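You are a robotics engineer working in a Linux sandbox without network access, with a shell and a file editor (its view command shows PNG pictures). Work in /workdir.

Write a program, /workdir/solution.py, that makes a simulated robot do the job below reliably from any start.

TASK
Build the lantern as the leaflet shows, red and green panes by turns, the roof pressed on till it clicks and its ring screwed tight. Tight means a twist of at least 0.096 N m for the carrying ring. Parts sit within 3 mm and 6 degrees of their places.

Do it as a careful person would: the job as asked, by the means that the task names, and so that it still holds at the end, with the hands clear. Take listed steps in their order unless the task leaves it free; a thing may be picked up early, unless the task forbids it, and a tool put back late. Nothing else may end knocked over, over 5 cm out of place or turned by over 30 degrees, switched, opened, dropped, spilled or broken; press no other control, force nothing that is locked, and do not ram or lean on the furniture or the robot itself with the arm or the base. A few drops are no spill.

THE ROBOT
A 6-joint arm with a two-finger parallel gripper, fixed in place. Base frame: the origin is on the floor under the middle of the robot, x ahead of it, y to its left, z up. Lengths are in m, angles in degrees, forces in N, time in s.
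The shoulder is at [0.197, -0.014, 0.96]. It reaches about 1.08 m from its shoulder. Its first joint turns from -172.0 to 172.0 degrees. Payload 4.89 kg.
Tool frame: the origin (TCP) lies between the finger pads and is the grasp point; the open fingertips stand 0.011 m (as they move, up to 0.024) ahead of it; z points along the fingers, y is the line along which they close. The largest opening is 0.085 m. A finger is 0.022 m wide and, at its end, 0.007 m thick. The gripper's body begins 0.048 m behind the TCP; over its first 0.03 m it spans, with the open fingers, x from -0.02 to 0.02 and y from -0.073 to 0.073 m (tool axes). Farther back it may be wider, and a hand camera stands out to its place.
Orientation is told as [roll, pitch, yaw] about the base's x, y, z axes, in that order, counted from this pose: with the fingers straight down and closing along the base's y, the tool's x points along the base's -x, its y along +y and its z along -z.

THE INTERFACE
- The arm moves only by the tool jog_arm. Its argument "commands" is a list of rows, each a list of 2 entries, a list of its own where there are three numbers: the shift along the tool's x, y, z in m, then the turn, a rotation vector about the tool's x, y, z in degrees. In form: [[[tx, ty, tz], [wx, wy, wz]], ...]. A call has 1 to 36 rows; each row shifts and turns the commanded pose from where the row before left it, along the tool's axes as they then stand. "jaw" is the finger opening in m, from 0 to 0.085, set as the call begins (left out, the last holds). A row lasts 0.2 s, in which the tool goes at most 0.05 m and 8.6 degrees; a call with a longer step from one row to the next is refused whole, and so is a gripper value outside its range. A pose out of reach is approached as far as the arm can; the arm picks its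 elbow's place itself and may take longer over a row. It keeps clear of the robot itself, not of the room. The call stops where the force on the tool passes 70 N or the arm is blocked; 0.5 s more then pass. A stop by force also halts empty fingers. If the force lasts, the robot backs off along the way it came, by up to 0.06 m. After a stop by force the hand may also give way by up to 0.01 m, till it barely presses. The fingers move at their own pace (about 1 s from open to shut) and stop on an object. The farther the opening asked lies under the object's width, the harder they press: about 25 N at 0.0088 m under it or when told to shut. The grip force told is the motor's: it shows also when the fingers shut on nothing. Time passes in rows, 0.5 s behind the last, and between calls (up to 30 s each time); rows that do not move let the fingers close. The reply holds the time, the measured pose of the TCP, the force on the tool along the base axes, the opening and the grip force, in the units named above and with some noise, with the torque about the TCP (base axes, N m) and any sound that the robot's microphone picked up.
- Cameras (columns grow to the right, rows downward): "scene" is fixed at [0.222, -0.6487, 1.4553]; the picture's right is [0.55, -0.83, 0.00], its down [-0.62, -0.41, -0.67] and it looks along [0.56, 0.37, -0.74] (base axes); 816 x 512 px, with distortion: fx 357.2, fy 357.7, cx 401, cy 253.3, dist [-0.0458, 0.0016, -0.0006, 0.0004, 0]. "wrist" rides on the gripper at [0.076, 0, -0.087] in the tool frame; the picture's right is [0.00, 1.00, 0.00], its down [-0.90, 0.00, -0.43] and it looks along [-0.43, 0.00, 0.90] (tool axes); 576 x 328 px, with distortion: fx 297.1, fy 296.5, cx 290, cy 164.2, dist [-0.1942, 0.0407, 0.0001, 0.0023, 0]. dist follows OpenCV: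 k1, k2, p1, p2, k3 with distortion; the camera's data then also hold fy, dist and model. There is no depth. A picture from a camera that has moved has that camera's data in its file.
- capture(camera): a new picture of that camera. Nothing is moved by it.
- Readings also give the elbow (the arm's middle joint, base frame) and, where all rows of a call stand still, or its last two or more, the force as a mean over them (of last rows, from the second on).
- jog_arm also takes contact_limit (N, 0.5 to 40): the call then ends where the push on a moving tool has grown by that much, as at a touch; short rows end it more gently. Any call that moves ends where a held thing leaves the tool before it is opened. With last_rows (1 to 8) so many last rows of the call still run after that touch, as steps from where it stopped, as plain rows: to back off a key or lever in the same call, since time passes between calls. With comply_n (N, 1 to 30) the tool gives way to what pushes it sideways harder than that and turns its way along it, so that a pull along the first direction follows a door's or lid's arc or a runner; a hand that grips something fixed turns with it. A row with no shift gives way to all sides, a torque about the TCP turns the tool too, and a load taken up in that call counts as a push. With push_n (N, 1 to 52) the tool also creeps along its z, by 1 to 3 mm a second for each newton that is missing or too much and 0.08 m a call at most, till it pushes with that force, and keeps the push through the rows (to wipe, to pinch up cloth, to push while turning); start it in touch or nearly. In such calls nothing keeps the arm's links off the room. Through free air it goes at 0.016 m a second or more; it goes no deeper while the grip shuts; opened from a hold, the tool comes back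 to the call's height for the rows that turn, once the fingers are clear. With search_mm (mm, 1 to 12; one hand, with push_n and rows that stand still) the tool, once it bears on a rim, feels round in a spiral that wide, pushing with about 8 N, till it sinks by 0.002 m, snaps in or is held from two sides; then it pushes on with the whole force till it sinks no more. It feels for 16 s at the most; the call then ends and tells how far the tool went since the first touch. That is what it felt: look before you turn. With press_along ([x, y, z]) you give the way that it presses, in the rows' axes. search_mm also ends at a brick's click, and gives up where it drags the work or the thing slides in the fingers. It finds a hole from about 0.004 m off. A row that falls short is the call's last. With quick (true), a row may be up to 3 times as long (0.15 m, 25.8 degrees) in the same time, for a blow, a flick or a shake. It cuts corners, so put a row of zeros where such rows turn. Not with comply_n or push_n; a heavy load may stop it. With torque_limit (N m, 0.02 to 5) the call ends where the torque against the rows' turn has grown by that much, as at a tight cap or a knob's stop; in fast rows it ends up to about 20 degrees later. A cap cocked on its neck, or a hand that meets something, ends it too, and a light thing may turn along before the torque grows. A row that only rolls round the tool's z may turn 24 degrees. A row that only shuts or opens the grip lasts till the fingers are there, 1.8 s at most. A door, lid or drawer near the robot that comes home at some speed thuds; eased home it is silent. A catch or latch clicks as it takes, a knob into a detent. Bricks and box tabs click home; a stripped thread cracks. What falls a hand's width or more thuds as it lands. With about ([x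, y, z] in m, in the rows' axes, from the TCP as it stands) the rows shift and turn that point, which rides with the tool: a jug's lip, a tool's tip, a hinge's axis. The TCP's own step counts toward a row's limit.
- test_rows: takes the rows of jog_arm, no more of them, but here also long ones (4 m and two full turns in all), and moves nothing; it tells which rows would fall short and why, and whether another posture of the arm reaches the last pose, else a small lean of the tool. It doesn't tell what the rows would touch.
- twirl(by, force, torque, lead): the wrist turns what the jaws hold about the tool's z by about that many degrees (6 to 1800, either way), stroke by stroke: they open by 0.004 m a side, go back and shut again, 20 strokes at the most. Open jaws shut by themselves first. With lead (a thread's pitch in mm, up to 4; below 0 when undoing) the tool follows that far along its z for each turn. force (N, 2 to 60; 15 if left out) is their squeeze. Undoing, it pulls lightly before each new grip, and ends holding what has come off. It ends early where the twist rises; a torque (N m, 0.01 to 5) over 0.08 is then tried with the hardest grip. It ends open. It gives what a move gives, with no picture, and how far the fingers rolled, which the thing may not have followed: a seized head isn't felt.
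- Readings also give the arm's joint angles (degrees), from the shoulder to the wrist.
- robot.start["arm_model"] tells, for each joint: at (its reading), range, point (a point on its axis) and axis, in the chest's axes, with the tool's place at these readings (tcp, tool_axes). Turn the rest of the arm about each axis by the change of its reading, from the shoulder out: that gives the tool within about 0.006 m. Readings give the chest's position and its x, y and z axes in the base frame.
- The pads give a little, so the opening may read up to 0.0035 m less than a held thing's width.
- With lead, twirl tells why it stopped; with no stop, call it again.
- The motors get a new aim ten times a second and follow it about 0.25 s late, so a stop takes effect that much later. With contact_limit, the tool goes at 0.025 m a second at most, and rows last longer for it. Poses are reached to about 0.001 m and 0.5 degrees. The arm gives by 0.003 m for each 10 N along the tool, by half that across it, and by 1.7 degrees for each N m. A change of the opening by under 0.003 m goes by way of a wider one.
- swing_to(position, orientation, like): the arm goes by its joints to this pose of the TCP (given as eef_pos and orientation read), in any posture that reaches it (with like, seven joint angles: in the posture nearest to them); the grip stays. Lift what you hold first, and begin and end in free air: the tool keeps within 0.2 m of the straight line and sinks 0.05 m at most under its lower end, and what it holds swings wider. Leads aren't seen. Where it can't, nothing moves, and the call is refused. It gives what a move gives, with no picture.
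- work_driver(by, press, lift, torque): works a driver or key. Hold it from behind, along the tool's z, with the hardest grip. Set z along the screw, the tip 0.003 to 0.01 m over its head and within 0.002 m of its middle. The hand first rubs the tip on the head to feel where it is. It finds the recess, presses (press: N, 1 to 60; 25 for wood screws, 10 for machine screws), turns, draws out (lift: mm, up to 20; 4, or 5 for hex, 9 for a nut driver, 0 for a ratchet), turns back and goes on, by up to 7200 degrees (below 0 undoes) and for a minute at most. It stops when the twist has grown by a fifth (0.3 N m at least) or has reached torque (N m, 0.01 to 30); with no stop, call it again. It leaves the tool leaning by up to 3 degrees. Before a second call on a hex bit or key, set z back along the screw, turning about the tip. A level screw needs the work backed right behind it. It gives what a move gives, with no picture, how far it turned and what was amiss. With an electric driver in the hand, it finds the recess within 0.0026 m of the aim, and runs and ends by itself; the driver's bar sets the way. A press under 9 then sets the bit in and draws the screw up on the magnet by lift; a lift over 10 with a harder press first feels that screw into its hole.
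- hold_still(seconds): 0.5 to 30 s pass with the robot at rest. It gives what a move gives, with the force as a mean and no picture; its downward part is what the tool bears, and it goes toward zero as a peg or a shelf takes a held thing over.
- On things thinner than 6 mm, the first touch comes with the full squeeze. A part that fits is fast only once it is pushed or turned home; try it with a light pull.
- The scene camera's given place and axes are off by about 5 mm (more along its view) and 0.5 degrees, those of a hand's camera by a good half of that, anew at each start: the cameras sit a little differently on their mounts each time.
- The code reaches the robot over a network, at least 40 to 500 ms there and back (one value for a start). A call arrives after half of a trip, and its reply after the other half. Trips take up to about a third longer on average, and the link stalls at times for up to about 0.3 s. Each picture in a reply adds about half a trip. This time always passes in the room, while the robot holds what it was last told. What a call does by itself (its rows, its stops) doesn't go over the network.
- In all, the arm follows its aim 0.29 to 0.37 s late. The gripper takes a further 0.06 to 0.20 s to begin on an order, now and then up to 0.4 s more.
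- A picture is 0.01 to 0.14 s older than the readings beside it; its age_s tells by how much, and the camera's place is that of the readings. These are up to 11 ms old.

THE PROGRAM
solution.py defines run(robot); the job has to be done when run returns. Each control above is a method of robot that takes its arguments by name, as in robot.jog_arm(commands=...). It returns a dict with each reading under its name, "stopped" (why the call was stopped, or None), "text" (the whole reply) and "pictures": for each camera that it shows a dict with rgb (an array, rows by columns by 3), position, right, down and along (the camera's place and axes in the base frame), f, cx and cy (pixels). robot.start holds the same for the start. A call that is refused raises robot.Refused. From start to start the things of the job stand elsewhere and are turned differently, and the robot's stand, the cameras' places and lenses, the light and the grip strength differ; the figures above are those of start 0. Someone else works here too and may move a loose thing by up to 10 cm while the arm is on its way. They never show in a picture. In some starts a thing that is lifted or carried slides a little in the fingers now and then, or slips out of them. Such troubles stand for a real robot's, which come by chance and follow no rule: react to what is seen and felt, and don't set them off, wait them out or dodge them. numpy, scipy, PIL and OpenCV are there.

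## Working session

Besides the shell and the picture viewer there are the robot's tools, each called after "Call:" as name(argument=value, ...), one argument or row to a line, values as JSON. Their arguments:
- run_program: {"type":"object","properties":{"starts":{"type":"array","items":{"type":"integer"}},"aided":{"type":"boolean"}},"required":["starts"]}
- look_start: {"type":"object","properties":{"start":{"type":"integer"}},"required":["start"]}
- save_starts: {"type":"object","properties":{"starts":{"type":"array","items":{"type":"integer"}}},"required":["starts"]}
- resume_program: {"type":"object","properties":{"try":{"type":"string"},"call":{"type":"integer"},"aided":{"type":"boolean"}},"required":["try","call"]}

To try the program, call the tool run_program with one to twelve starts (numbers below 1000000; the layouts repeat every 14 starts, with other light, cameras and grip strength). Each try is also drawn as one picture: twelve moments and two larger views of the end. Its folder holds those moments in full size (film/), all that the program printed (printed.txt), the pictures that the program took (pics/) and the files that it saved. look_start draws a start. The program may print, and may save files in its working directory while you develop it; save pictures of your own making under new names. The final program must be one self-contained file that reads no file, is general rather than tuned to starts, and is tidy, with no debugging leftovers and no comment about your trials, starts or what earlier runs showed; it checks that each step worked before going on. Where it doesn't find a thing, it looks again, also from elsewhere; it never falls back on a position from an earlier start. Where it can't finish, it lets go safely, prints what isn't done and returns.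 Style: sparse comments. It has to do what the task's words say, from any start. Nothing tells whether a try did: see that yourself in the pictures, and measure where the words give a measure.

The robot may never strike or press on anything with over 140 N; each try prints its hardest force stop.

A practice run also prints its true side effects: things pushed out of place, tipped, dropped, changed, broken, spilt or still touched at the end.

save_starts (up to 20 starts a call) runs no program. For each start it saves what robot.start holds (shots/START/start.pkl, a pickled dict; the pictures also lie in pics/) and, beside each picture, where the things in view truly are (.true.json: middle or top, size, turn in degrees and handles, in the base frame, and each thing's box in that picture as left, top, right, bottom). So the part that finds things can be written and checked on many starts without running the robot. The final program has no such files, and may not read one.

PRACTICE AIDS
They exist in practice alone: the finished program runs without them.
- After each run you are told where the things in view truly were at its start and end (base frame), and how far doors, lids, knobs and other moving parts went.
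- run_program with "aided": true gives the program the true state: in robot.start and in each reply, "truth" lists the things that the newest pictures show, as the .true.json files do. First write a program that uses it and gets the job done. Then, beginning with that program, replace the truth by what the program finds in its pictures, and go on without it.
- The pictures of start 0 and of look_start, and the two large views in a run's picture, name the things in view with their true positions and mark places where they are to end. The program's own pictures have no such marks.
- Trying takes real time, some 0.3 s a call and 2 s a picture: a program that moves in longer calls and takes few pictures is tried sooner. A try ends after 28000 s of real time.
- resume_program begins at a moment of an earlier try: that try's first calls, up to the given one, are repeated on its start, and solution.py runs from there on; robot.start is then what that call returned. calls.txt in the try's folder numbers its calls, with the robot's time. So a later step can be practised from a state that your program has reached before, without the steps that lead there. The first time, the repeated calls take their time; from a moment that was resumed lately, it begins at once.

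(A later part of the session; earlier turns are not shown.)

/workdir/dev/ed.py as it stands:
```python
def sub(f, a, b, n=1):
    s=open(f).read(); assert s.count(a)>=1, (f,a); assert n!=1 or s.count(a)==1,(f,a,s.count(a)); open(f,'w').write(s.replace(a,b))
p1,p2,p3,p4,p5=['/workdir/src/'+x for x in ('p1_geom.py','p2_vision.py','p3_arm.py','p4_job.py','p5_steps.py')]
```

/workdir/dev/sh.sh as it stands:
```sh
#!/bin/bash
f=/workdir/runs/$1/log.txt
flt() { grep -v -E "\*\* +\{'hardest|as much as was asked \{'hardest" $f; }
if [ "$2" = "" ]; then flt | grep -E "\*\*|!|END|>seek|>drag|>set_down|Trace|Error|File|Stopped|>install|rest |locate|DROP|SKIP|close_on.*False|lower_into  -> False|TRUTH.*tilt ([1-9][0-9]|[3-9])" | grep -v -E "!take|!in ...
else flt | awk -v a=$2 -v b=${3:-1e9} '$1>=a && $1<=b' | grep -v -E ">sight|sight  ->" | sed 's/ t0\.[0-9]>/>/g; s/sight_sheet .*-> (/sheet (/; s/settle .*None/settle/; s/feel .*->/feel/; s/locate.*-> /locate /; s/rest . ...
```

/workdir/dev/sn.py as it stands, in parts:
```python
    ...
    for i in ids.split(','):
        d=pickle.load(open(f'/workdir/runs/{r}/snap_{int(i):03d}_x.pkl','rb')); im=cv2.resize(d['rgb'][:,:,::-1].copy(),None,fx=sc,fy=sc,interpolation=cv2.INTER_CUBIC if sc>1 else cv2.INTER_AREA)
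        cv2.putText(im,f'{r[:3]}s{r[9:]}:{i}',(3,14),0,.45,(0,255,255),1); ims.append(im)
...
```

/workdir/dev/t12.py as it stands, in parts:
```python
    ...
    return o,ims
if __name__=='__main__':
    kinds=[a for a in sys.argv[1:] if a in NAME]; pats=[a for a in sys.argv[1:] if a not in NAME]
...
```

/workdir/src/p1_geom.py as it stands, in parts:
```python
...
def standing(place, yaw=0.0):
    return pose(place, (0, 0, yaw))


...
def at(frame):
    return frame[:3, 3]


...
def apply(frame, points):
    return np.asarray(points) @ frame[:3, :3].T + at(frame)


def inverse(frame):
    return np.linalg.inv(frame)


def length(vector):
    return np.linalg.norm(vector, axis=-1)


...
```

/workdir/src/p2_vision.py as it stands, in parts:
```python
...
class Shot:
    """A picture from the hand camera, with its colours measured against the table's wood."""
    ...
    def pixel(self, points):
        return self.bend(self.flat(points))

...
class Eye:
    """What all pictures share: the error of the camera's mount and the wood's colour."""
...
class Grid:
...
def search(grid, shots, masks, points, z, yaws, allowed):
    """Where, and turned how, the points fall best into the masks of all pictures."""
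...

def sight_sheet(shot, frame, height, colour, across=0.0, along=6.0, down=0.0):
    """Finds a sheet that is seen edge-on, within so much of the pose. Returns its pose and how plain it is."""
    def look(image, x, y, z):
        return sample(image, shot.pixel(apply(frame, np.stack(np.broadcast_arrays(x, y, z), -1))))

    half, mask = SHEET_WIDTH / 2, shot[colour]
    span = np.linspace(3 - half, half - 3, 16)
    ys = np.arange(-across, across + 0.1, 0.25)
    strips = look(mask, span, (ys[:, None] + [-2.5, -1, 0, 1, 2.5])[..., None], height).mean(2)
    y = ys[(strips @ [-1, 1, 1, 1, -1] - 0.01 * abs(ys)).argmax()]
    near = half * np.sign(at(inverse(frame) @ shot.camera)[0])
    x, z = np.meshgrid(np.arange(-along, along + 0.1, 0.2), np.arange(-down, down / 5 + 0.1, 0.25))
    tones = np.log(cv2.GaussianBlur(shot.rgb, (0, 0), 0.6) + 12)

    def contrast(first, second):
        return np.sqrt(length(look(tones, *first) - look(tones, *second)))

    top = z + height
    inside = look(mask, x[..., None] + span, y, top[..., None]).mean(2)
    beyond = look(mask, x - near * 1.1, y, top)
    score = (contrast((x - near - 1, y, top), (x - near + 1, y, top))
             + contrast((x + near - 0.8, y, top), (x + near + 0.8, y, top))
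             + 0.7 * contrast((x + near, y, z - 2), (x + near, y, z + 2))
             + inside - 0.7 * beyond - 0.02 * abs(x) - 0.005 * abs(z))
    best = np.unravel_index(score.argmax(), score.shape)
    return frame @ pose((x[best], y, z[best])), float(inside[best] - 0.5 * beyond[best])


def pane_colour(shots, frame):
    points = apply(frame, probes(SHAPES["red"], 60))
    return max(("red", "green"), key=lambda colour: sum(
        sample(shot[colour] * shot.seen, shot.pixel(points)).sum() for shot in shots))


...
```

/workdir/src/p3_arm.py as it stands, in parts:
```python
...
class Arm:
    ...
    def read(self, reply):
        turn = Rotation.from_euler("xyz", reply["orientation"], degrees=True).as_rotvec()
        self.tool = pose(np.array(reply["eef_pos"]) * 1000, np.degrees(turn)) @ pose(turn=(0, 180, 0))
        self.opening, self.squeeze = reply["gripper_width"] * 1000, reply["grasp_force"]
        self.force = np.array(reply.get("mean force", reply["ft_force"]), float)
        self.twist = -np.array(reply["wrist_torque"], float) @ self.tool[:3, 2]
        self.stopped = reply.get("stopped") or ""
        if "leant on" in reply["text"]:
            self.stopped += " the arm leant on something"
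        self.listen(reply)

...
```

View /workdir/v/a.png

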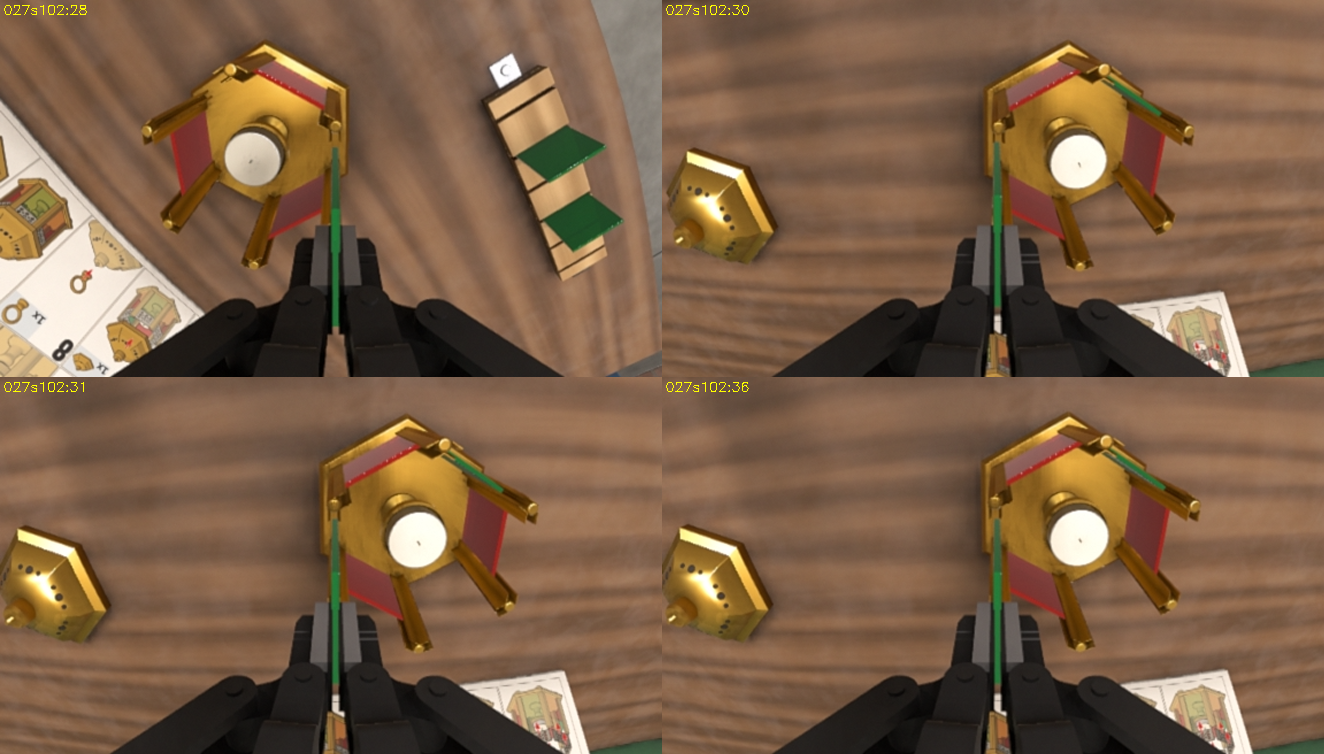

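```bash
cd /workdir && cat dev/slips.py | head -30; cat > dev/slides.py <<'E'
import glob,re,sys
from collections import Counter
C=Counter();N=Counter(); slides=[]
for f in sorted(glob.glob('/workdir/runs/0*/log.txt')):
    r=f.split('/')[3]
    if not any(r.startswith(p) for p in sys.argv[1:]): continue
    kind=None;first=False;ev=[]
    for l in open(f):
        m=re.search(r'>install (\w+)',l)
        if m: kind=m[1]; first=True; 
        if '>deliver' in l: N[kind]+=1; want=True
        m=re.search(r'sight_sheet .*,(\w+) -> .* d\[ *(\S+) +(\S+) +([-\d.]+) *\]',l)
        if m and abs(float(m[4]))>1.4: ev.append(f'{kind[0]}{float(m[2]):+.0f}/{float(m[4]):.0f}')
        if 'left the tool' in l and '**' in l and ' !' not in l:
            C[kind]+=1; z=re.search(r'<\S+ \S+ (\d+)',l)[1]; ev.append(f'OUT:{kind}@{z}')
    if ev: print(r,' '.join(ev)[:200])
print(C,N)
E
python3 dev/slides.py 019 020 021 022 023 024 027
```

```text
import glob,re,sys
for pat in sys.argv[1:]:
  for f in sorted(glob.glob(f'/workdir/runs/{pat}*/log.txt')):
    L=open(f).read().splitlines(); ev=[]; kind=None; tg=0; last={}
    for i,l in enumerate(L):
        try: t=float(l.split()[0])
        except: continue
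        m=re.search(r'>pick (\w+)',l)
        if m: kind=m[1]; sl=0
        if ' grip ' in l: tg=t
        if 'slipped out' in l and 'slipped out' not in L[i-1]:
            m=re.search(r'row (\d+).*<\S+ \S+ (\S+)',L[i-1]) if 'left the tool' in L[i-1] else None
            ev.append(f'DROP {kind}@{t:.0f} +{t-tg:.1f}s'+(f' z{m[2]}' if m else '')+(' thud' if 'thud' in L[i-1] else ''))
        m=re.search(r'sight_sheet.* d\[ *(\S+) +(\S+) +([-\d.]+)',l)
        if m and float(m[3])<-1.8: ev.append(f'slide {kind} {m[3]}')
        m=re.search(r'TRUTH (lantern base|candle cup|tea light|lantern roof|carrying ring) \[ *(\S+) +(\S+) +([\d.]+)',l)
        if m:
            p=[float(x) for x in m.groups()[1:]]; o=last.get(m[1]); last[m[1]]=p
            if o and abs(o[2]-p[2])<2 and p[2]<800 and max(abs(o[0]-p[0]),abs(o[1]-p[1]))>4: ev.append(f'moved {m[1].split()[1]}@{t:.0f} {p[0]-o[0]:.0f},{p[1]-o[1]:.0f}')
    print(f.split('/')[3],'; '.join(ev))
024_start29 b+1/2 b+1/2 b+2/3
024_start31 OUT:ring@949
024_start34 b+1/3
024_start35 b+0/-2 b+0/-2 b+1/3
024_start37 OUT:cup@929 OUT:cup@928
024_start39 b+0/-4 b+1/3 OUT:band@913
024_start40 g+0/2
024_start41 b+0/2
027_start100 b+0/2
027_start102 r-0/-3 g+3/-4 g+3/3 g-3/-5 g+0/2 g-1/-2 g-3/-7 g+0/2 g+3/3 g+1/2 OUT:green@957
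027_start104 r+0/2 r+0/2 g-1/-7 b+1/2 b+1/-9
027_start105 b+0/2 b+0/2 b+1/2
027_start106 OUT:band@837 OUT:band@910 OUT:ring@978 OUT:ring@984
027_start107 g+1/3 b+0/2
027_start108 g-1/-12 OUT:band@909 OUT:band@910 b+1/3 OUT:ring@921
027_start109 OUT:cup@932 r-2/-11 g+2/-14 b+1/-3 b+1/3 OUT:ring@981
027_start110 r+1/2 g-1/2
027_start111 g-0/-6
Counter({'ring': 5, 'band': 5, 'cup': 3, 'green': 1}) Counter({'band': 121, 'red': 63, 'green': 62, 'cup': 23, 'ring': 22, 'tea': 21, 'roof': 19})
```

```bash
cd /workdir && for s in 102 104 108 109 111; do echo == $s; grep -v -E "hardest" runs/027_start$s/log.txt | awk '/sight_sheet/ {match($0,/d\[.*\]/); s=substr($0,RSTART+2,RLENGTH-3); n=split(s,a," "); if (a[3]<-2.2 && c<=0) {c=1; print prev}} {prev=$0} c>0 && /sight_sheet|feel|lower_into  ->|snap/ {print} /let_go|lower_into  -> False/ {c=0}' | sed -E 's/ t0\.[0-9]>/>/g; s/sight_sheet .*-> \(/sheet (/; s/feel .*->/feel/; s/ +/ /g' | cut -c1-110 | head -16; done
```

```text
== 102
 148.2 #78 snap 22
 148.2 #78 sheet (<844.5 -310.7 866.2 y-229.3>,1.00) d[-0. -0. -3.25]
 157.7 #81 feel True <844.5 -310.9 826.0 y-49.3> F[-0.3 -0.5 1.7]
 157.7 #81 lower_into -> True 
 274.7 #140 snap 30
 274.7 #140 sheet (<760.0 -379.0 865.7 y-229.4>,0.94) d[ 3.4 -0. -3.5]
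 285.6 #148 feel True <763.4 -381.6 927.1 y-49.4> F[ 0.7 -0.1 0.3]
 285.6 #149 snap 31
 285.6 #149 sheet (<760.2 -377.7 861.5 y-229.4>,0.90) d[3.4 0. 2.75]
 288.6 #151 lower_into -> False 
 311.4 #159 snap 35
 311.4 #159 sheet (<764.9 -383.4 863.7 y-229.0>,0.94) d[-2.8 -0. -4.75]
 315.8 #162 feel True <765.1 -382.1 927.4 y-49.5> F[ 1. -0.9 0.7]
 315.8 #163 snap 36
 315.8 #163 sheet (<763.5 -380.2 858.5 y-229.5>,0.94) d[0.4 0. 1.5]
 318.8 #165 lower_into -> False 
== 104
 417.6 #228 snap 36
 417.6 #228 sheet (<805.7 -329.2 862.8 y-128.1>,1.00) d[-1. -0. -7.25]
 434.7 #237 feel True <804.9 -329.1 830.6 y52.4> F[ 0.8 -1.4 1.3]
 434.7 #237 lower_into -> True 
 655.6 #356 snap 52
 655.6 #356 sheet (<753.2 -346.9 860.0 y-187.1>,0.70) d[ 1.4 0. -8.75]
 669.0 #364 feel True <755.8 -348.2 865.0 y-7.1> F[-0.1 -0.1 0.8]
 670.4 #365 feel True <756.1 -348.7 865.0 y-7.1> F[ 0.4 -1.1 1.3]
 670.4 #365 lower_into -> True 
== 108
 261.3 #155 snap 29
 261.3 #155 sheet (<605.2 -208.4 857.9 y-184.1>,1.00) d[ -0.6 -0. -12.5]
 276.0 #163 feel True <605.0 -209.4 835.8 y-3.3> F[-0.5 -0.9 0.9]
 276.0 #163 lower_into -> True 
== 109
 351.3 #194 snap 52
 351.3 #194 sheet (<917.5 -114.2 858.2 y-238.4>,1.00) d[ -2. 0. -11.25]
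 366.8 #203 feel True <915.4 -112.5 834.1 y-58.4> F[ 0.4 0.1 -0.1]
 366.8 #203 lower_into -> True 
 450.3 #252 snap 58
 450.3 #252 sheet (<866.3 -88.3 857.0 y-178.7>,1.00) d[ 1.6 0. -13.5]
 461.3 #257 feel True <870.1 -86.4 837.7 y1.3> F[-0.6 -0.2 1. ]
 461.3 #257 lower_into -> True 
 616.1 #350 snap 68
 616.1 #350 sheet (<820.2 -113.7 869.1 y-118.5>,0.61) d[ 1. 0. -3.]
 621.8 #353 feel True <823.3 -113.7 859.9 y61.5> F[0.7 0.4 1.2]
 623.0 #354 feel True <823.3 -113.7 859.8 y61.5> F[-0.2 0.2 1.5]
 623.0 #354 lower_into -> True 
== 111
 289.3 #153 snap 28
 289.3 #153 sheet (<795.1 -254.6 866.1 y-213.3>,1.00) d[-0.2 0. -5.75]
 304.2 #160 feel True <794.6 -255.4 830.6 y-33.3> F[ 0.7 -0.9 0.8]
 304.2 #160 lower_into -> True 
```

```bash
cd /workdir && sed -n 1,25p dev/t12.py; cat > dev/t19.py <<'E'
# t19.py RUN:id ... : strips along the held sheet, unrolled by the angle seen from the camera
import sys,pickle,numpy as np,cv2
exec(''.join(open(f'/workdir/src/{f}').read() for f in ('p1_geom.py','p2_vision.py','p3_arm.py')))
def load(r,i):
    d=pickle.load(open(f'/workdir/runs/{r}/snap_{int(i):03d}_x.pkl','rb')); eye=Eye(); eye.mount=d['mount']; eye.wood=d['wood']
    tool=np.eye(4); tool[:3,:3]=d['R']; tool[:3,3]=d['p']*1000
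    return Shot(d,tool,d['rep']['gripper_width']*1000,eye)
if __name__=='__main__':
  ims=[]
  for a in sys.argv[1:]:
    r,ids=a.split(':')
    for i in ids.split(','):
        s=load(r,i); im=cv2.resize(s.rgb[100:310,265:315,::-1].astype(np.uint8),None,fx=4,fy=4,interpolation=cv2.INTER_CUBIC)
        for p in ((26.5,0,66),(26.5,0,4),(-26.5,0,4)):
            u,v=s.pixel(apply(s.tool,p)); cv2.line(im,(0,int((v-100+.5)*4)),(40,int((v-100+.5)*4)),(0,255,255),1)
        cv2.putText(im,r[9:]+':'+i,(3,14),0,.5,(0,255,255),1); ims.append(im)
  cv2.imwrite('/workdir/v/a.png',np.hstack(ims))
E
python3 dev/t19.py 027_start102:28,30,31,35,36 027_start108:29 027_start109:58
```

```text
# t12.py [kinds/run patterns]: replays locate on saved loc_*.pkl
exec(open('/workdir/dev/dr.py').read())
from multiprocessing import Pool
def cases():
    for f in sorted(glob.glob('runs/*/loc_*.pkl')):
        d=pickle.load(open(f,'rb')); d['run']=f.split('/')[1]; yield d
    for d in drops():
        tr=[np.array(x['centre'])*1000 for x in json.load(open(f"shots/{int(d['run'][9:])%14}/pics/000_scene.true.json"))['things']]
        kn=[]
        for a,F in d['known']:
            F=F.copy()
            if a in SHEETS: F[:2,3]=min(tr,key=lambda c:length(c[:2]-F[:2,3]))[:2]+.7
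            kn.append((a,F))
        yield dict(run=d['run'],n=d['n'],count=4,kind=d['kind'],z=d['z'],centre=d['centre'],known=kn,old=1)
def prep(d):
    eye=Eye(); sh=loadrun(d['run'],range(d['n']-d['count'],d['n']),eye); eye.mount,eye.wood=sh[0].d['mount'],sh[0].d['wood']
    ov=loadrun(d['run'],range(8),eye) if len(glob.glob(f"runs/{d['run']}/snap_00[0-7]*"))==8 else sh
    tb=Table.__new__(Table); tb.grid=Grid(np.mean([at(s.tool) for s in ov],0),620,3); tb.z=d['z']; tb.chart(ov)
    return sh,tb
def one(d):
    cv2.setNumThreads(1); k=d['kind']; sh,tb=prep(d); t0=time.time()
    H={'cup':50.2,'ring':48.5,'tea':17,'roof':73.5,**SHEETS}[k]
    T=[t for s in sh for t in (s.d['rep'].get('truth') or []) if t['name']==NAME[k] and not any(a==k and length(apply(F,(0,0,H/2))-np.array(t['centre'])*1000)<7 for a,F in d['known'])]
    sc,F=locate(k,sh,tb,Grid(d['centre'],140,2.5) if d['count']==4 else tb.grid,d['known'])
    o='%s:%d/%d %s => %.2f'%(d['run'].replace('_start','s'),d['n'],d['count'],k,sc)
```

View /workdir/v/a.png

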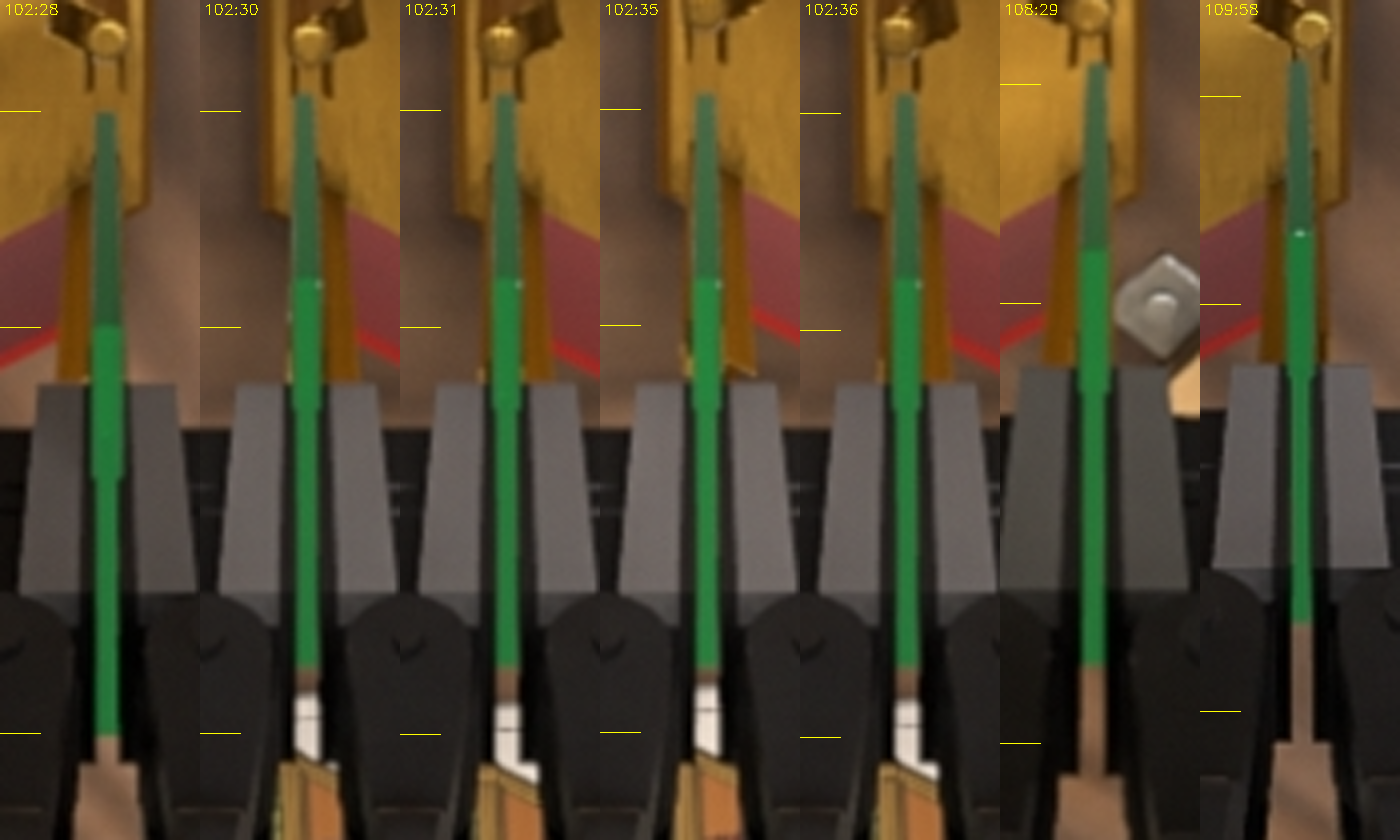

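```bash
cd /workdir && cat > dev/t20.py <<'E'
# replays sight_sheet on logged sightings: old (dev/src_v2) against the present one
import sys,re,glob,os
sys.argv=sys.argv; exec(open('/workdir/dev/t19.py').read().split("if __name__")[0])
from multiprocessing import Pool
old=dict(globals()); src=open('/workdir/dev/old_sheet.py').read(); exec(src,old)
def cases():
    for f in sorted(glob.glob('/workdir/runs/0*/log.txt')):
        r=f.split('/')[3]
        if not any(r.startswith(p) for p in sys.argv[1:]): continue
        L=open(f).read().splitlines(); n=None
        for i,l in enumerate(L):
            m=re.search(r' snap (\d+)',l)
            if m: n=int(m[1])
            m=re.search(r'sight_sheet <(\S+) (\S+) (\S+) y(\S+) t(\S+)>,(\S+?),(\w+) ->',l)
            if m and float(m[5])<1.5 and os.path.exists(f'/workdir/runs/{r}/snap_{n:03d}_x.pkl'):
                yield r,n,standing([float(v) for v in m.groups()[:3]],float(m[4])),float(m[6]),m[7],float(m[5])
def one(c):
    r,n,F,h,col,t=c; s=load(r,n); held=s.tool is not None and pickle.load(open(f'/workdir/runs/{r}/snap_{n:03d}_x.pkl','rb'))['rep']['gripper_width']<.006
    if held:
        H=inverse(s.tool)@F; R=np.diag([np.sign(H[0,0]),-np.sign(H[0,0]),-1.]); H[:3,:3]=R
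        H[:3,3]=(0,0,66 if h>40 else 35.6); F=s.tool@H
    k=dict(along=6,down=16) if held else dict(across=9,along=12)
    o=[]
    for fn in (old['sight_sheet'],sight_sheet):
        G,p=fn(s,F,h,col,**k); d=at(inverse(F)@G); d[0]*=np.sign(at(inverse(F)@s.camera)[0]); o.append(np.r_[d,p])
    return r,n,col,held,o[0],o[1]
if __name__=='__main__':
    np.set_printoptions(precision=1,suppress=True)
    with Pool(2) as p: R=p.map(one,list(cases()),20)
    for col in ('red','green','grey'):
        for held in (0,1):
            A=[r for r in R if r[2]==col and r[3]==held and r[4][3]>.4]
            for k in (4,5):
                X=np.array([r[k] for r in A]); print(col,held,'old' if k==4 else 'new',len(A),'x %.2f sd %.2f >1.5: %d  z med %.2f  >1.5: %d'%(X[:,0].mean(),X[:,0].std(),(abs(X[:,0])>1.5).sum(),np.median(X[:,2]),(X[:,2]>1.5).sum()))
    D=[r for r in R if length((r[4]-r[5])[:3]*(1,1,.5))>1 and max(r[4][3],r[5][3])>.4]; print(len(D))
    for r in D[:int(os.environ.get('N',25))]: print(*r)
E
python3 - <<'E'
s=open('/workdir/src/p2_vision.py').read(); a=s.index('def sight_sheet'); b=s.index('def pane_colour'); open('/workdir/dev/old_sheet.py','w').write(s[a:b])
exec(open('/workdir/dev/ed.py').read())
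sub(p2,'''    def contrast(first, second):
        return np.sqrt(length(look(tones, *first) - look(tones, *second)))

    top = z + height
''','''    def edge(corner, outward):
        """How sharply the tone changes at a corner, after staying even up to it."""
        before, inner, outer, far = (look(tones, x + corner[0] + k * outward[0], y, z + corner[1] + k * outward[1])
                                     for k in (-2, -1, 1, -7))
        return np.sqrt(length(inner - outer)) - 0.7 * np.sqrt(np.maximum(length(before - far), 0.2))

    top = z + height
''')
sub(p2,'''    score = (contrast((x - near - 1, y, top), (x - near + 1, y, top))
             + contrast((x + near - 0.8, y, top), (x + near + 0.8, y, top))
             + 0.7 * contrast((x + near, y, z - 2), (x + near, y, z + 2))
             + inside''','''    score = (edge((-near, height), (-near / half, 0)) + edge((near, height), (0.8 * near / half, 0))
             + 0.7 * edge((near, 0), (0, -2)) + inside''')
E
time python3 dev/t20.py 024 026 027
```

```text
red 0 old 145 x 0.24 sd 2.23 >1.5: 33  z med 0.00  >1.5: 0
red 0 new 145 x 0.22 sd 2.23 >1.5: 32  z med 0.00  >1.5: 0
red 1 old 132 x 0.70 sd 2.03 >1.5: 33  z med 0.00  >1.5: 20
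red 1 new 132 x 0.66 sd 2.09 >1.5: 34  z med 0.00  >1.5: 19
green 0 old 113 x 0.35 sd 2.04 >1.5: 15  z med 0.00  >1.5: 0
green 0 new 113 x 0.35 sd 2.04 >1.5: 15  z med 0.00  >1.5: 0
green 1 old 117 x -0.31 sd 1.93 >1.5: 27  z med 0.00  >1.5: 16
green 1 new 117 x -0.56 sd 1.66 >1.5: 25  z med -0.00  >1.5: 12
grey 0 old 215 x 0.30 sd 2.07 >1.5: 15  z med 0.00  >1.5: 0
grey 0 new 215 x 0.39 sd 2.10 >1.5: 18  z med 0.00  >1.5: 0
grey 1 old 156 x 0.36 sd 0.61 >1.5: 5  z med 0.50  >1.5: 16
grey 1 new 156 x 0.34 sd 0.62 >1.5: 6  z med 0.50  >1.5: 13
21
024_start30 61 grey True [0.4 0.  3.2 0.5] [-0.8  0.  -0.2  0.5]
024_start31 47 red True [ 1. -0.  1.  1.] [-2.2  0.  -2.   1. ]
024_start33 34 red True [-0.4 -0.   3.2  0.9] [-0.2 -0.   0.5  1. ]
026_start56 94 green True [-4.   0.   2.   0.5] [-6.   0.   3.2  0.5]
026_start56 125 grey False [-3.8  0.3  0.   0.9] [1.8 0.3 0.  0.9]
026_start56 149 grey False [ 1.2 -5.2  0.   0.7] [ 5.4 -5.3  0.   0.7]
026_start62 200 grey False [-0.2 -0.3  0.   0.9] [ 1.4 -0.3  0.   0.9]
026_start63 65 grey False [0.  7.5 0.  0.9] [1.6 7.5 0.  0.9]
026_start69 82 green True [-0.8  0.   3.   0.9] [0.6 0.  3.2 1. ]
027_start102 30 green True [ 3.  -0.  -3.   0.9] [ -1.    0.  -12.2   1. ]
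027_start102 31 green True [6.  0.  1.  0.9] [ -1.4   0.  -12.8   1. ]
027_start102 35 green True [ 1.8  0.  -5.2  0.9] [ -1.4   0.  -12.2   1. ]
027_start102 36 green True [ 3.4  0.  -2.5  0.9] [ -1.2  -0.  -13.    1. ]
027_start102 40 green True [ 1.  -0.  -6.5  0.9] [ -1.6   0.  -12.5   1. ]
027_start102 45 green True [ 1.6  0.  -7.5  1. ] [ 2.6  0.  -6.5  1. ]
027_start102 46 green True [5.6 0.  2.  0.9] [ 3.2  0.  -6.   1. ]
027_start102 50 green True [ 1.6 -0.  -8.   1. ] [ 3.   0.  -6.5  1. ]
027_start102 56 green True [ 6.  -0.   1.5  0.9] [ 3.   0.  -5.8  1. ]
027_start102 61 green True [6.  0.  2.5 0.9] [ 4.   0.  -4.2  1. ]
027_start107 23 red True [-4.2  0.  -1.   0.9] [-6.   0.  -7.5  1. ]
027_start107 33 green True [ 0.4 -0.   3.   1. ] [-0.2 -0.   0.   1. ]
real	0m17.291s
user	0m24.363s
sys	0m8.653s
```

```bash
cd /workdir && python3 dev/t19.py 024_start31:47 024_start30:61 024_start33:34 027_start107:33 027_start104:52 027_start109:68 027_start105:44; for r in 66 69; do grep -n -E "force|leant" runs/026_start$r/log.txt | grep -v "'hardest" | cut -c1-170 | head -5; done; grep -h -E "F\[.*[0-9][0-9]\.[0-9]" runs/026_start66/joints.txt | awk '/70|force/' | cut -c1-200 | head -3; N=14 dev/sh.sh 026_start66 745 800 | grep -v -E "snap|refine"; N=14 dev/sh.sh 026_start65 570 600 | grep -v -E "snap|refine"
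```

```text
438: 727.8 #360     ** stopped in row 2: the force on the tool passed its limit at 72 N (the readings are from after the stop) {} <724.9 -153.8 805.3 y-134.3 t30.1> w71.1
695:1109.6 #559     ** stopped in row 11: the force on the tool changed by as much as was asked {'heard': 'snap'} <580.2 -275.9 918.4 y-68.4 t0.2> w25.6
735:1238.2 #604     ** stopped in row 11: the force on the tool changed by as much as was asked {'heard': 'snap'} <764.4 -299.9 917.7 y-56.5 t0.1> w25.6
864:1420.7 #705   ** stopped in row 14: the force on the tool passed its limit at 70 N (the readings are from after the stop) {} <419.3 -631.2 853.3 y-60.1 t1.2> w6.0
865:1420.7 #705  !set_down Trouble the arm was stopped on its way: stopped in row 14: the force on the tool passed its limit at 70 N (the readings are from after the stop
 745.1 #369 TRUTH lantern base [ 580. -277. 795.] yaw -36.0 tilt 0
 745.1 #369 TRUTH red glass pane [ 574. -330. 789.] yaw -6.0 tilt 0
 745.1 #369 TRUTH red glass pane [ 537. -245. 789.] yaw 54.0 tilt 0
 745.1 #369 TRUTH green glass pane [723. -99. 754.] yaw -45.0 tilt 90
 745.1 #369 TRUTH red glass pane [ 629. -255. 789.] yaw -66.0 tilt 0
 745.1 #369 TRUTH green glass pane [ 531. -298. 789.] yaw 114.0 tilt 0
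 745.1 #369 TRUTH green glass pane [ 586. -223. 789.] yaw -7.0 tilt 0
 745.1 #369 TRUTH candle cup [ 581. -277. 783.] yaw 61.0 tilt 0
 745.1 #369 TRUTH tea light [ 581. -277. 809.] yaw -86.0 tilt 0
 760.0 #376 locate (0.64,<744.1 -76.3 753.6 y-134.5 t89.8>) 
 575.2 #345 settle miss[-0.02 0.18 -0.43]
 577.5 #346 feel False <980.8 -54.1 758.6 y-43.3 t5.0> F[-0.1 0.9 0. ]
 578.5 #347 settle miss[-0.65 -0.05 -0.65]
 580.4 #348 grip -> 62.10 
 580.4 #348 close_on (<979.7 -54.1 759.0 y-43.1 t5.0>,80.00,62.00,False) -> True 
 581.8 #349 >set_down 
 581.8 #349 resting_place green@<946.8 -65.7 752.5 y-133.7 t89.7>,[] -> None 
 581.8 #349 !set_down Trouble there is no room to set the green pane down
 581.8 #349 !install Trouble there is no room to set the green pane down
 581.8 #349 FAIL green there is no room to set the green pane down
 581.8 #349 >give_up 
 581.8 #349 >set_down 
 581.8 #349 resting_place green@<946.8 -65.7 752.5 y-133.7 t89.7>,[] -> None 
 581.8 #349 !set_down Trouble there is no room to set the green pane down
```

View /workdir/v/a.png

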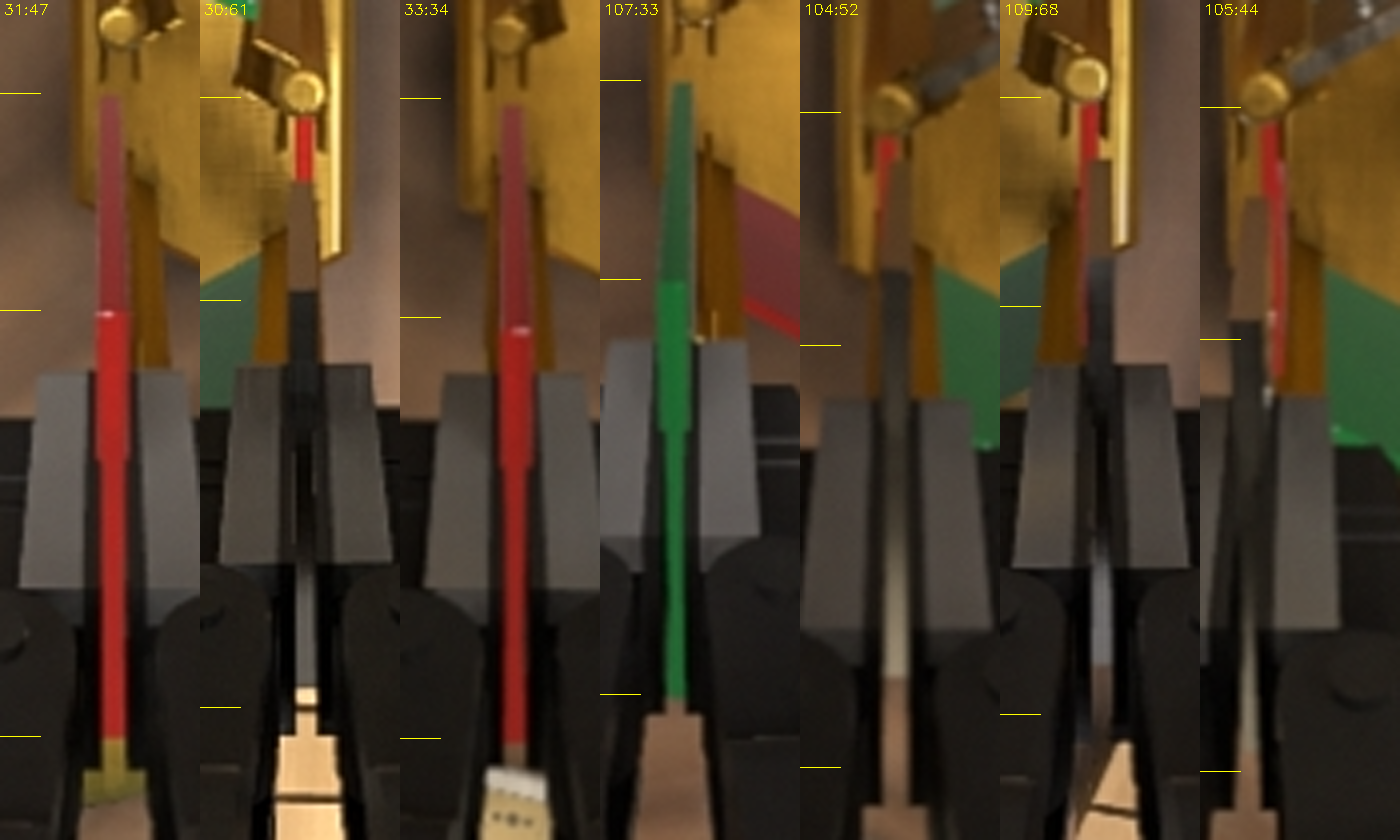

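```bash
cd /workdir && cat > dev/t21.py <<'E'
# held sheets: sight_sheet against the slide felt at the seat
import sys,re,glob,os
exec(open('/workdir/dev/t20.py').read().split("def cases")[0])
def cases():
    for f in sorted(glob.glob('/workdir/runs/0*/log.txt')):
        r=f.split('/')[3]
        if not any(r.startswith(p) for p in sys.argv[1:]): continue
        c=None;z=None;inside=False
        for l in open(f):
            m=re.search(r' snap (\d+)',l)
            if m: n=int(m[1])
            if '>deliver' in l: c=[];inside=True
            m=re.search(r'sight_sheet <(\S+) (\S+) (\S+) y(\S+) t(\S+)>,(\S+?),(\w+) ->',l)
            if m and inside and not c and float(m[3])>850: c=[r,n,standing([float(v) for v in m.groups()[:3]],float(m[4])),float(m[6]),m[7]]
            m=re.search(r'feel .*True <\S+ \S+ (\S+)',l)
            if m: z=float(m[1])
            if 'lower_into  -> ' in l and inside:
                if c and os.path.exists(f'/workdir/runs/{r}/snap_{c[1]:03d}_x.pkl'):
                    if 'True' in l: yield c+[z-(823.5 if c[3]>40 else 855.8)]
                    elif r=='027_start102' and c[1]==30: yield c+[11.6]
                inside=False
def one(c):
    r,n,F,h,col,slide=c; s=load(r,n)
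    H=inverse(s.tool)@F; R=np.diag([np.sign(H[0,0]),-np.sign(H[0,0]),-1.]); H[:3,:3]=R
    H[:3,3]=(H[0,3],0,66 if h>40 else 35.9); F=s.tool@H; o=[]
    for fn,down in ((old['sight_sheet'],14),(sight_sheet,16)):
        G,p=fn(s,F,h,col,along=6,down=down); d=at(inverse(F)@G); d[0]*=np.sign(at(inverse(F)@s.camera)[0]); o.append(np.r_[d[0],d[2]+slide,p])
    return r,n,col,round(slide,1),o[0],o[1]
if __name__=='__main__':
    np.set_printoptions(precision=1,suppress=True)
    with Pool(2) as p: R=p.map(one,list(cases()),20)
    for col in ('red','green','grey'):
        for k in (4,5):
            X=np.array([r[k] for r in R if r[2]==col]); print(col,'old' if k==4 else 'new',len(X),'x %.2f sd %.2f >1.5: %d  z med %.2f sd %.2f >2.5: %d'%(X[:,0].mean(),X[:,0].std(),(abs(X[:,0])>1.5).sum(),np.median(X[:,1]),X[:,1].std(),(abs(X[:,1])>2.5).sum()), 'unseen',(X[:,2]<.2).sum())
    for r in [r for r in R if abs(r[5][0])>1.5 or abs(r[5][1])>3][:int(os.environ.get('N',15))]: print(*r)
E
N=0 python3 dev/t21.py 01[6-9] 016 017 018 019 02
python3 - <<'E'
exec(open('/workdir/dev/ed.py').read())
sub(p2,"tones = np.log(cv2.GaussianBlur(shot.rgb, (0, 0), 0.6) + 12)","tones = np.log(cv2.GaussianBlur(cv2.morphologyEx(shot.rgb, cv2.MORPH_OPEN, np.ones((5, 1))), (0, 0), 0.6) + 12)")
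sub(p2,"- 0.02 * abs(x) - 0.005 * abs(z))","- 0.5 * abs(x) / along - 0.005 * abs(z))")
E
python3 dev/t21.py 016 017 018 019 02
```

```text
red old 119 x -0.08 sd 0.61 >1.5: 5  z med 0.60 sd 0.76 >2.5: 1 unseen 0
red new 119 x -0.10 sd 0.56 >1.5: 4  z med 0.60 sd 0.66 >2.5: 0 unseen 0
green old 115 x -0.26 sd 0.67 >1.5: 6  z med 0.45 sd 1.04 >2.5: 5 unseen 0
green new 115 x -0.32 sd 0.59 >1.5: 6  z med 0.40 sd 0.66 >2.5: 1 unseen 0
grey old 217 x 0.25 sd 0.46 >1.5: 2  z med 0.90 sd 7.58 >2.5: 20 unseen 0
grey new 217 x 0.25 sd 0.46 >1.5: 3  z med 0.85 sd 7.59 >2.5: 20 unseen 0
red old 119 x -0.08 sd 0.61 >1.5: 5  z med 0.60 sd 0.76 >2.5: 1 unseen 0
red new 119 x -0.02 sd 0.32 >1.5: 1  z med 0.70 sd 0.71 >2.5: 1 unseen 0
green old 115 x -0.26 sd 0.67 >1.5: 6  z med 0.45 sd 1.04 >2.5: 5 unseen 0
green new 115 x -0.23 sd 0.40 >1.5: 1  z med 0.50 sd 0.68 >2.5: 1 unseen 0
grey old 217 x 0.25 sd 0.46 >1.5: 2  z med 0.90 sd 7.58 >2.5: 20 unseen 0
grey new 217 x 0.13 sd 0.30 >1.5: 2  z med 0.70 sd 7.52 >2.5: 21 unseen 0
017_start12 24 red 1.0 [-1.8  0.   1. ] [-1.8  0.   1. ]
017_start12 52 grey 30.4 [ 0.2 30.4  0.8] [-0.  30.2  0.8]
017_start2 62 green 3.7 [-1.  3.  1.] [-0.8  3.2  1. ]
017_start3 55 grey 31.1 [ 0.2 30.9  0.8] [ 0.  30.6  0.8]
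024_start29 39 grey 29.5 [ 0.2 30.5  0.6] [-0.  30.   0.6]
024_start30 61 grey 0.1 [-0.4  0.1  0.5] [0.8 3.4 0.5]
024_start34 44 grey 29.7 [ 0.  29.5  0.4] [ 0.  29.5  0.4]
024_start41 33 grey 29.9 [ 0.6 30.9  0.8] [ 0.4 30.7  0.8]
025_start45 98 grey 29.6 [ 0.4 29.9  0.7] [ 0.  29.6  0.7]
025_start48 44 grey 29.2 [ 1.  30.9  0.8] [ 0.2 30.   0.8]
025_start48 47 grey -0.5 [ 0.4 -0.2  0.5] [1.6 2.8 0.5]
025_start50 46 grey 30.0 [ 0.6 30.8  0.4] [ 0.  29.8  0.4]
025_start50 51 grey 30.2 [ 0.4 31.   0.8] [-0.  30.5  0.8]
026_start57 44 green -0.1 [-1.8  0.1  1. ] [-1.8  0.1  1. ]
026_start60 49 grey 28.8 [ 0.6 29.6  0.4] [ 0.2 29.1  0.4]
```

```bash
cd /workdir && N=12 python3 dev/t20.py 024 026 027 | grep -v True; N=50 dev/sh.sh 026_start69 1250 1300 | grep -v -E "snap|TRUTH (red|green|pier|tea|candle)"; N=12 dev/sh.sh 026_start66 715 730 | grep -v -E "snap|refine|TRUTH (red|pier|tea|candle)"
```

```text
red 0 old 145 x 0.24 sd 2.23 >1.5: 33  z med 0.00  >1.5: 0
red 0 new 145 x 0.27 sd 2.20 >1.5: 28  z med 0.00  >1.5: 0
red 1 old 132 x 0.70 sd 2.03 >1.5: 33  z med 0.00  >1.5: 20
red 1 new 132 x 0.35 sd 1.16 >1.5: 13  z med 0.00  >1.5: 10
green 0 old 113 x 0.35 sd 2.04 >1.5: 15  z med 0.00  >1.5: 0
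green 0 new 113 x 0.37 sd 2.00 >1.5: 10  z med 0.00  >1.5: 0
green 1 old 117 x -0.31 sd 1.93 >1.5: 27  z med 0.00  >1.5: 16
green 1 new 117 x -0.44 sd 1.32 >1.5: 17  z med 0.00  >1.5: 12
grey 0 old 215 x 0.30 sd 2.07 >1.5: 15  z med 0.00  >1.5: 0
grey 0 new 215 x 0.30 sd 1.93 >1.5: 16  z med 0.00  >1.5: 0
grey 1 old 156 x 0.36 sd 0.61 >1.5: 5  z med 0.50  >1.5: 16
grey 1 new 156 x 0.23 sd 0.43 >1.5: 3  z med 0.50  >1.5: 12
55
1251.7 #612 feel False <418.8 -631.4 778.9 y-18.9> F[-0.4 -0.2 0.3]
1252.8 #613 settle miss[ 0.31 -0.61 0.48]
1254.8 #614 grip -> 5.90 
1254.8 #614 close_on (<419.1 -632.1 779.5 y-19.1>,30,6,True) -> True 
1258.2 #616 DROP ring rise <419.4 -631.0 888.4 y-198.9>
1259.7 #617 ** {'heard': 'thud'} <419.2 -630.9 929.6 y-18.9> w15.9
1259.7 #617 >recover ring@<419.1 -632.1 739.5 y-199.1>,[ 765.16 -299.88 911.94]
1261.0 #618 let_go -> None F[ 0.16 -0.04 0. ]
1261.0 #618 >grip ring@<419.1 -632.1 739.5 y-199.1>
1263.6 #620 refine <419.7 -630.5 739.5 y-199.2> [1.] d<-0.1 -1.7 0.0 y-0.1>
1264.9 #621 settle miss[-0.55 0.02 0.28]
1267.2 #622 feel False <420.0 -630.6 779.9 y-19.4> F[ 0.5 -1.8 -0.3]
1267.2 #622 settle miss[-0.35 0.02 -0.42]
1269.1 #623 grip -> 6.20 
1269.1 #623 close_on (<419.7 -630.5 779.5 y-19.2>,30,6,True) -> True 
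1270.6 #624 >deliver <0.0 0.0 172.4 y0.0>,..,3.10
1273.0 #626 refine <420.1 -629.1 938.7 y-199.4> [0.86] d<0.3 -0.4 0.3 y0.0>
1273.0 #626 refine <420.9 -629.3 937.0 y-199.4> [0.86] d<-0.6 -0.4 2.6 y0.0>
1273.0 #626 refine <421.5 -629.5 935.7 y-199.4> [0.85] d<-1.2 -0.4 5.4 y0.0>
1273.0 #626 refine <420.2 -629.3 925.7 y-199.4> [0.04] d<0.1 -0.2 -0.6 y0.0>
1273.0 #626 refine <420.4 -629.3 922.8 y-199.4> [0.04] d<-0.1 -0.3 0.4 y0.0>
1278.1 #627 >lower_into <765.2 -299.9 911.9 y-214.1>,3.10
1285.7 #634 settle miss[-0.48 0.05 0.2 ]
1288.8 #636 feel True <765.6 -300.6 964.7 y-34.1> F[-0.8 -0.4 -0.3]
1291.4 #638 grip -> 5.60 
1291.4 #638 lower_into -> False 
1291.4 #638 >measure_base 
1296.4 #639 ** {'heard': 'pop'} <784.2 -289.1 991.5 y-153.0> w5.6
1296.4 #639 TRUTH lantern roof [ 786. -288. 906.] yaw -123.0 tilt 1
 727.8 #360 ** stopped in row 2: the force on the tool passed its limit at 72 N (the readings are from after the stop) {} <724.9 -153.8 805.3 y-134.3 
 727.8 #360 settle miss[-0.7 3.44 -8.11]
```

```bash
cd /workdir && grep -E "TRUTH lantern base|TRUTH candle|TRUTH lantern roof|TRUTH tea|TRUTH carrying" runs/026_start66/log.txt | awk '$1<800' | cut -c1-100 | sed 's/  */ /g'| tail -12; awk '$1>=700 && $1<=735' runs/026_start66/joints.txt | cut -c1-170; awk '$1>=712 && $1<=735' runs/026_start66/log.txt | grep -E "locate|rest|grip|close_on" | sed 's/  */ /g' | cut -c1-200
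```

```text
 91.9 #51 TRUTH candle cup [ 881. -138. 759.] yaw 165.0 tilt 80
 161.2 #75 TRUTH candle cup [ 851. -194. 765.] yaw 53.0 tilt 0
 172.9 #83 TRUTH candle cup [ 850. -194. 899.] yaw 53.0 tilt 0
 176.8 #85 TRUTH candle cup [ 606. -256. 813.] yaw 57.0 tilt 0
 193.8 #96 TRUTH candle cup [ 605. -255. 783.] yaw 58.0 tilt 0
 209.5 #106 TRUTH tea light [800. 15. 748.] yaw -131.0 tilt 0
 223.5 #116 TRUTH tea light [800. 16. 883.] yaw -131.0 tilt 0
 227.8 #118 TRUTH tea light [ 606. -257. 835.] yaw -92.0 tilt 0
 242.1 #128 TRUTH tea light [ 605. -255. 809.] yaw -92.0 tilt 0
 745.1 #369 TRUTH lantern base [ 580. -277. 795.] yaw -36.0 tilt 0
 745.1 #369 TRUTH candle cup [ 581. -277. 783.] yaw 61.0 tilt 0
 745.1 #369 TRUTH tea light [ 581. -277. 809.] yaw -86.0 tilt 0
701.9 #351 <748.6 -121.0 877.6 y37.8 t12.7> [-25.0, 32.0, 0.0, 91.6, 129.3, 78.7, -62.3] w85.2 F[-0.3, 0.1, -0.3] T[0.0, 0.02, -0.01] 
706.7 #353 <806.4 -132.0 877.6 y-242.1 t12.7> [-22.8, 46.8, 0.0, 61.1, 97.8, 82.1, -141.4] w85.2 F[0.0, 0.9, 0.2] T[-0.02, 0.01, 0.03] 
720.1 #355 <729.6 -155.1 897.9 y-95.4 t29.6> [-34.6, 29.3, 0.0, 96.3, 129.1, 60.6, 57.8] w71.1 F[-0.4, 0.0, 0.3] T[0.05, 0.0, -0.02] 
723.1 #356 <713.5 -158.9 815.3 y-134.6 t35.0> [-37.5, 35.5, 0.0, 104.5, 145.0, 55.3, 98.7] w71.1 F[-0.6, -0.5, 0.1] T[-0.01, -0.02, 0.01] 
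724.3 #357 <721.1 -156.2 807.6 y-134.8 t31.9> [-35.8, 36.7, 0.0, 102.9, 145.4, 58.6, 100.5] w71.1 F[-7.2, -7.0, 26.5] T[-1.06, 1.62, 0.03] 
725.5 #358 <721.9 -154.3 807.1 y-134.4 t31.7> [-35.6, 36.8, 0.0, 102.5, 144.7, 58.7, 100.5] w71.1 F[-5.5, -7.6, 39.9] T[-1.78, 2.64, 0.18] 
726.7 #359 <721.8 -153.3 807.5 y-134.3 t31.9> [-35.5, 36.8, 0.0, 102.7, 145.0, 58.5, 100.2] w71.1 F[-7.1, -6.2, 55.4] T[-2.71, 3.79, 0.18] 
727.8 #360 <724.9 -153.8 805.3 y-134.3 t30.1> [-34.8, 36.9, 0.0, 101.7, 143.7, 60.3, 100.9] w71.1 F[-0.8, 0.1, -0.1] T[0.02, 0.02, 0.02] stopped in row 2: the force on th
730.2 #361 <733.3 -142.7 789.4 y-134.3 t32.2> [-34.2, 39.3, 0.0, 102.0, 147.7, 58.4, 101.8] w71.1 F[0.4, -0.2, -0.2] T[0.01, 0.0, 0.0] 
731.2 #362 <733.5 -143.2 783.5 y-134.4 t32.6> [-34.4, 40.1, 0.0, 101.9, 148.2, 57.9, 101.8] w71.1 F[5.6, 1.5, 12.1] T[-0.83, 1.3, 0.24] 
732.4 #363 <733.2 -142.4 783.5 y-134.3 t32.7> [-34.4, 40.1, 0.0, 101.8, 147.7, 57.7, 101.7] w71.1 F[9.0, 2.9, 19.1] T[-1.47, 2.13, 0.29] 
733.5 #364 <733.3 -142.4 783.3 y-134.1 t32.7> [-34.4, 40.1, 0.0, 101.9, 148.0, 57.8, 101.5] w71.1 F[12.1, 2.5, 26.0] T[-1.86, 2.94, 0.54] 
734.7 #365 <733.0 -142.0 782.6 y-134.0 t32.6> [-34.4, 40.2, 0.0, 101.7, 147.5, 57.9, 101.4] w71.1 F[16.8, 2.9, 32.8] T[-2.37, 3.88, 0.87] 
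```

```bash
cd /workdir && ls runs/027_start100/film | head -20; python3 - <<'E'
import cv2,numpy as np,glob
fs=sorted(glob.glob('runs/027_start100/film/*'))+sorted(glob.glob('runs/026_start66/film/*'))
print(cv2.imread(fs[0]).shape)
ims=[cv2.imread(f) for f in fs]; ims=[cv2.resize(i[40:260,180:460],None,fx=1,fy=1) for i in ims if i.shape==ims[0].shape][:24]
while len(ims)%6: ims.append(ims[0]*0)
cv2.imwrite('v/a.png',np.vstack([np.hstack(ims[i:i+6]) for i in range(0,len(ims),6)]))
E
```

```text
00_0s.png
01_39s.png
02_82s.png
03_107s.png
04_159s.png
05_222s.png
06_316s.png
07_434s.png
08_595s.png
09_698s.png
10_817s.png
11_920s.png
(400, 640, 3)
```

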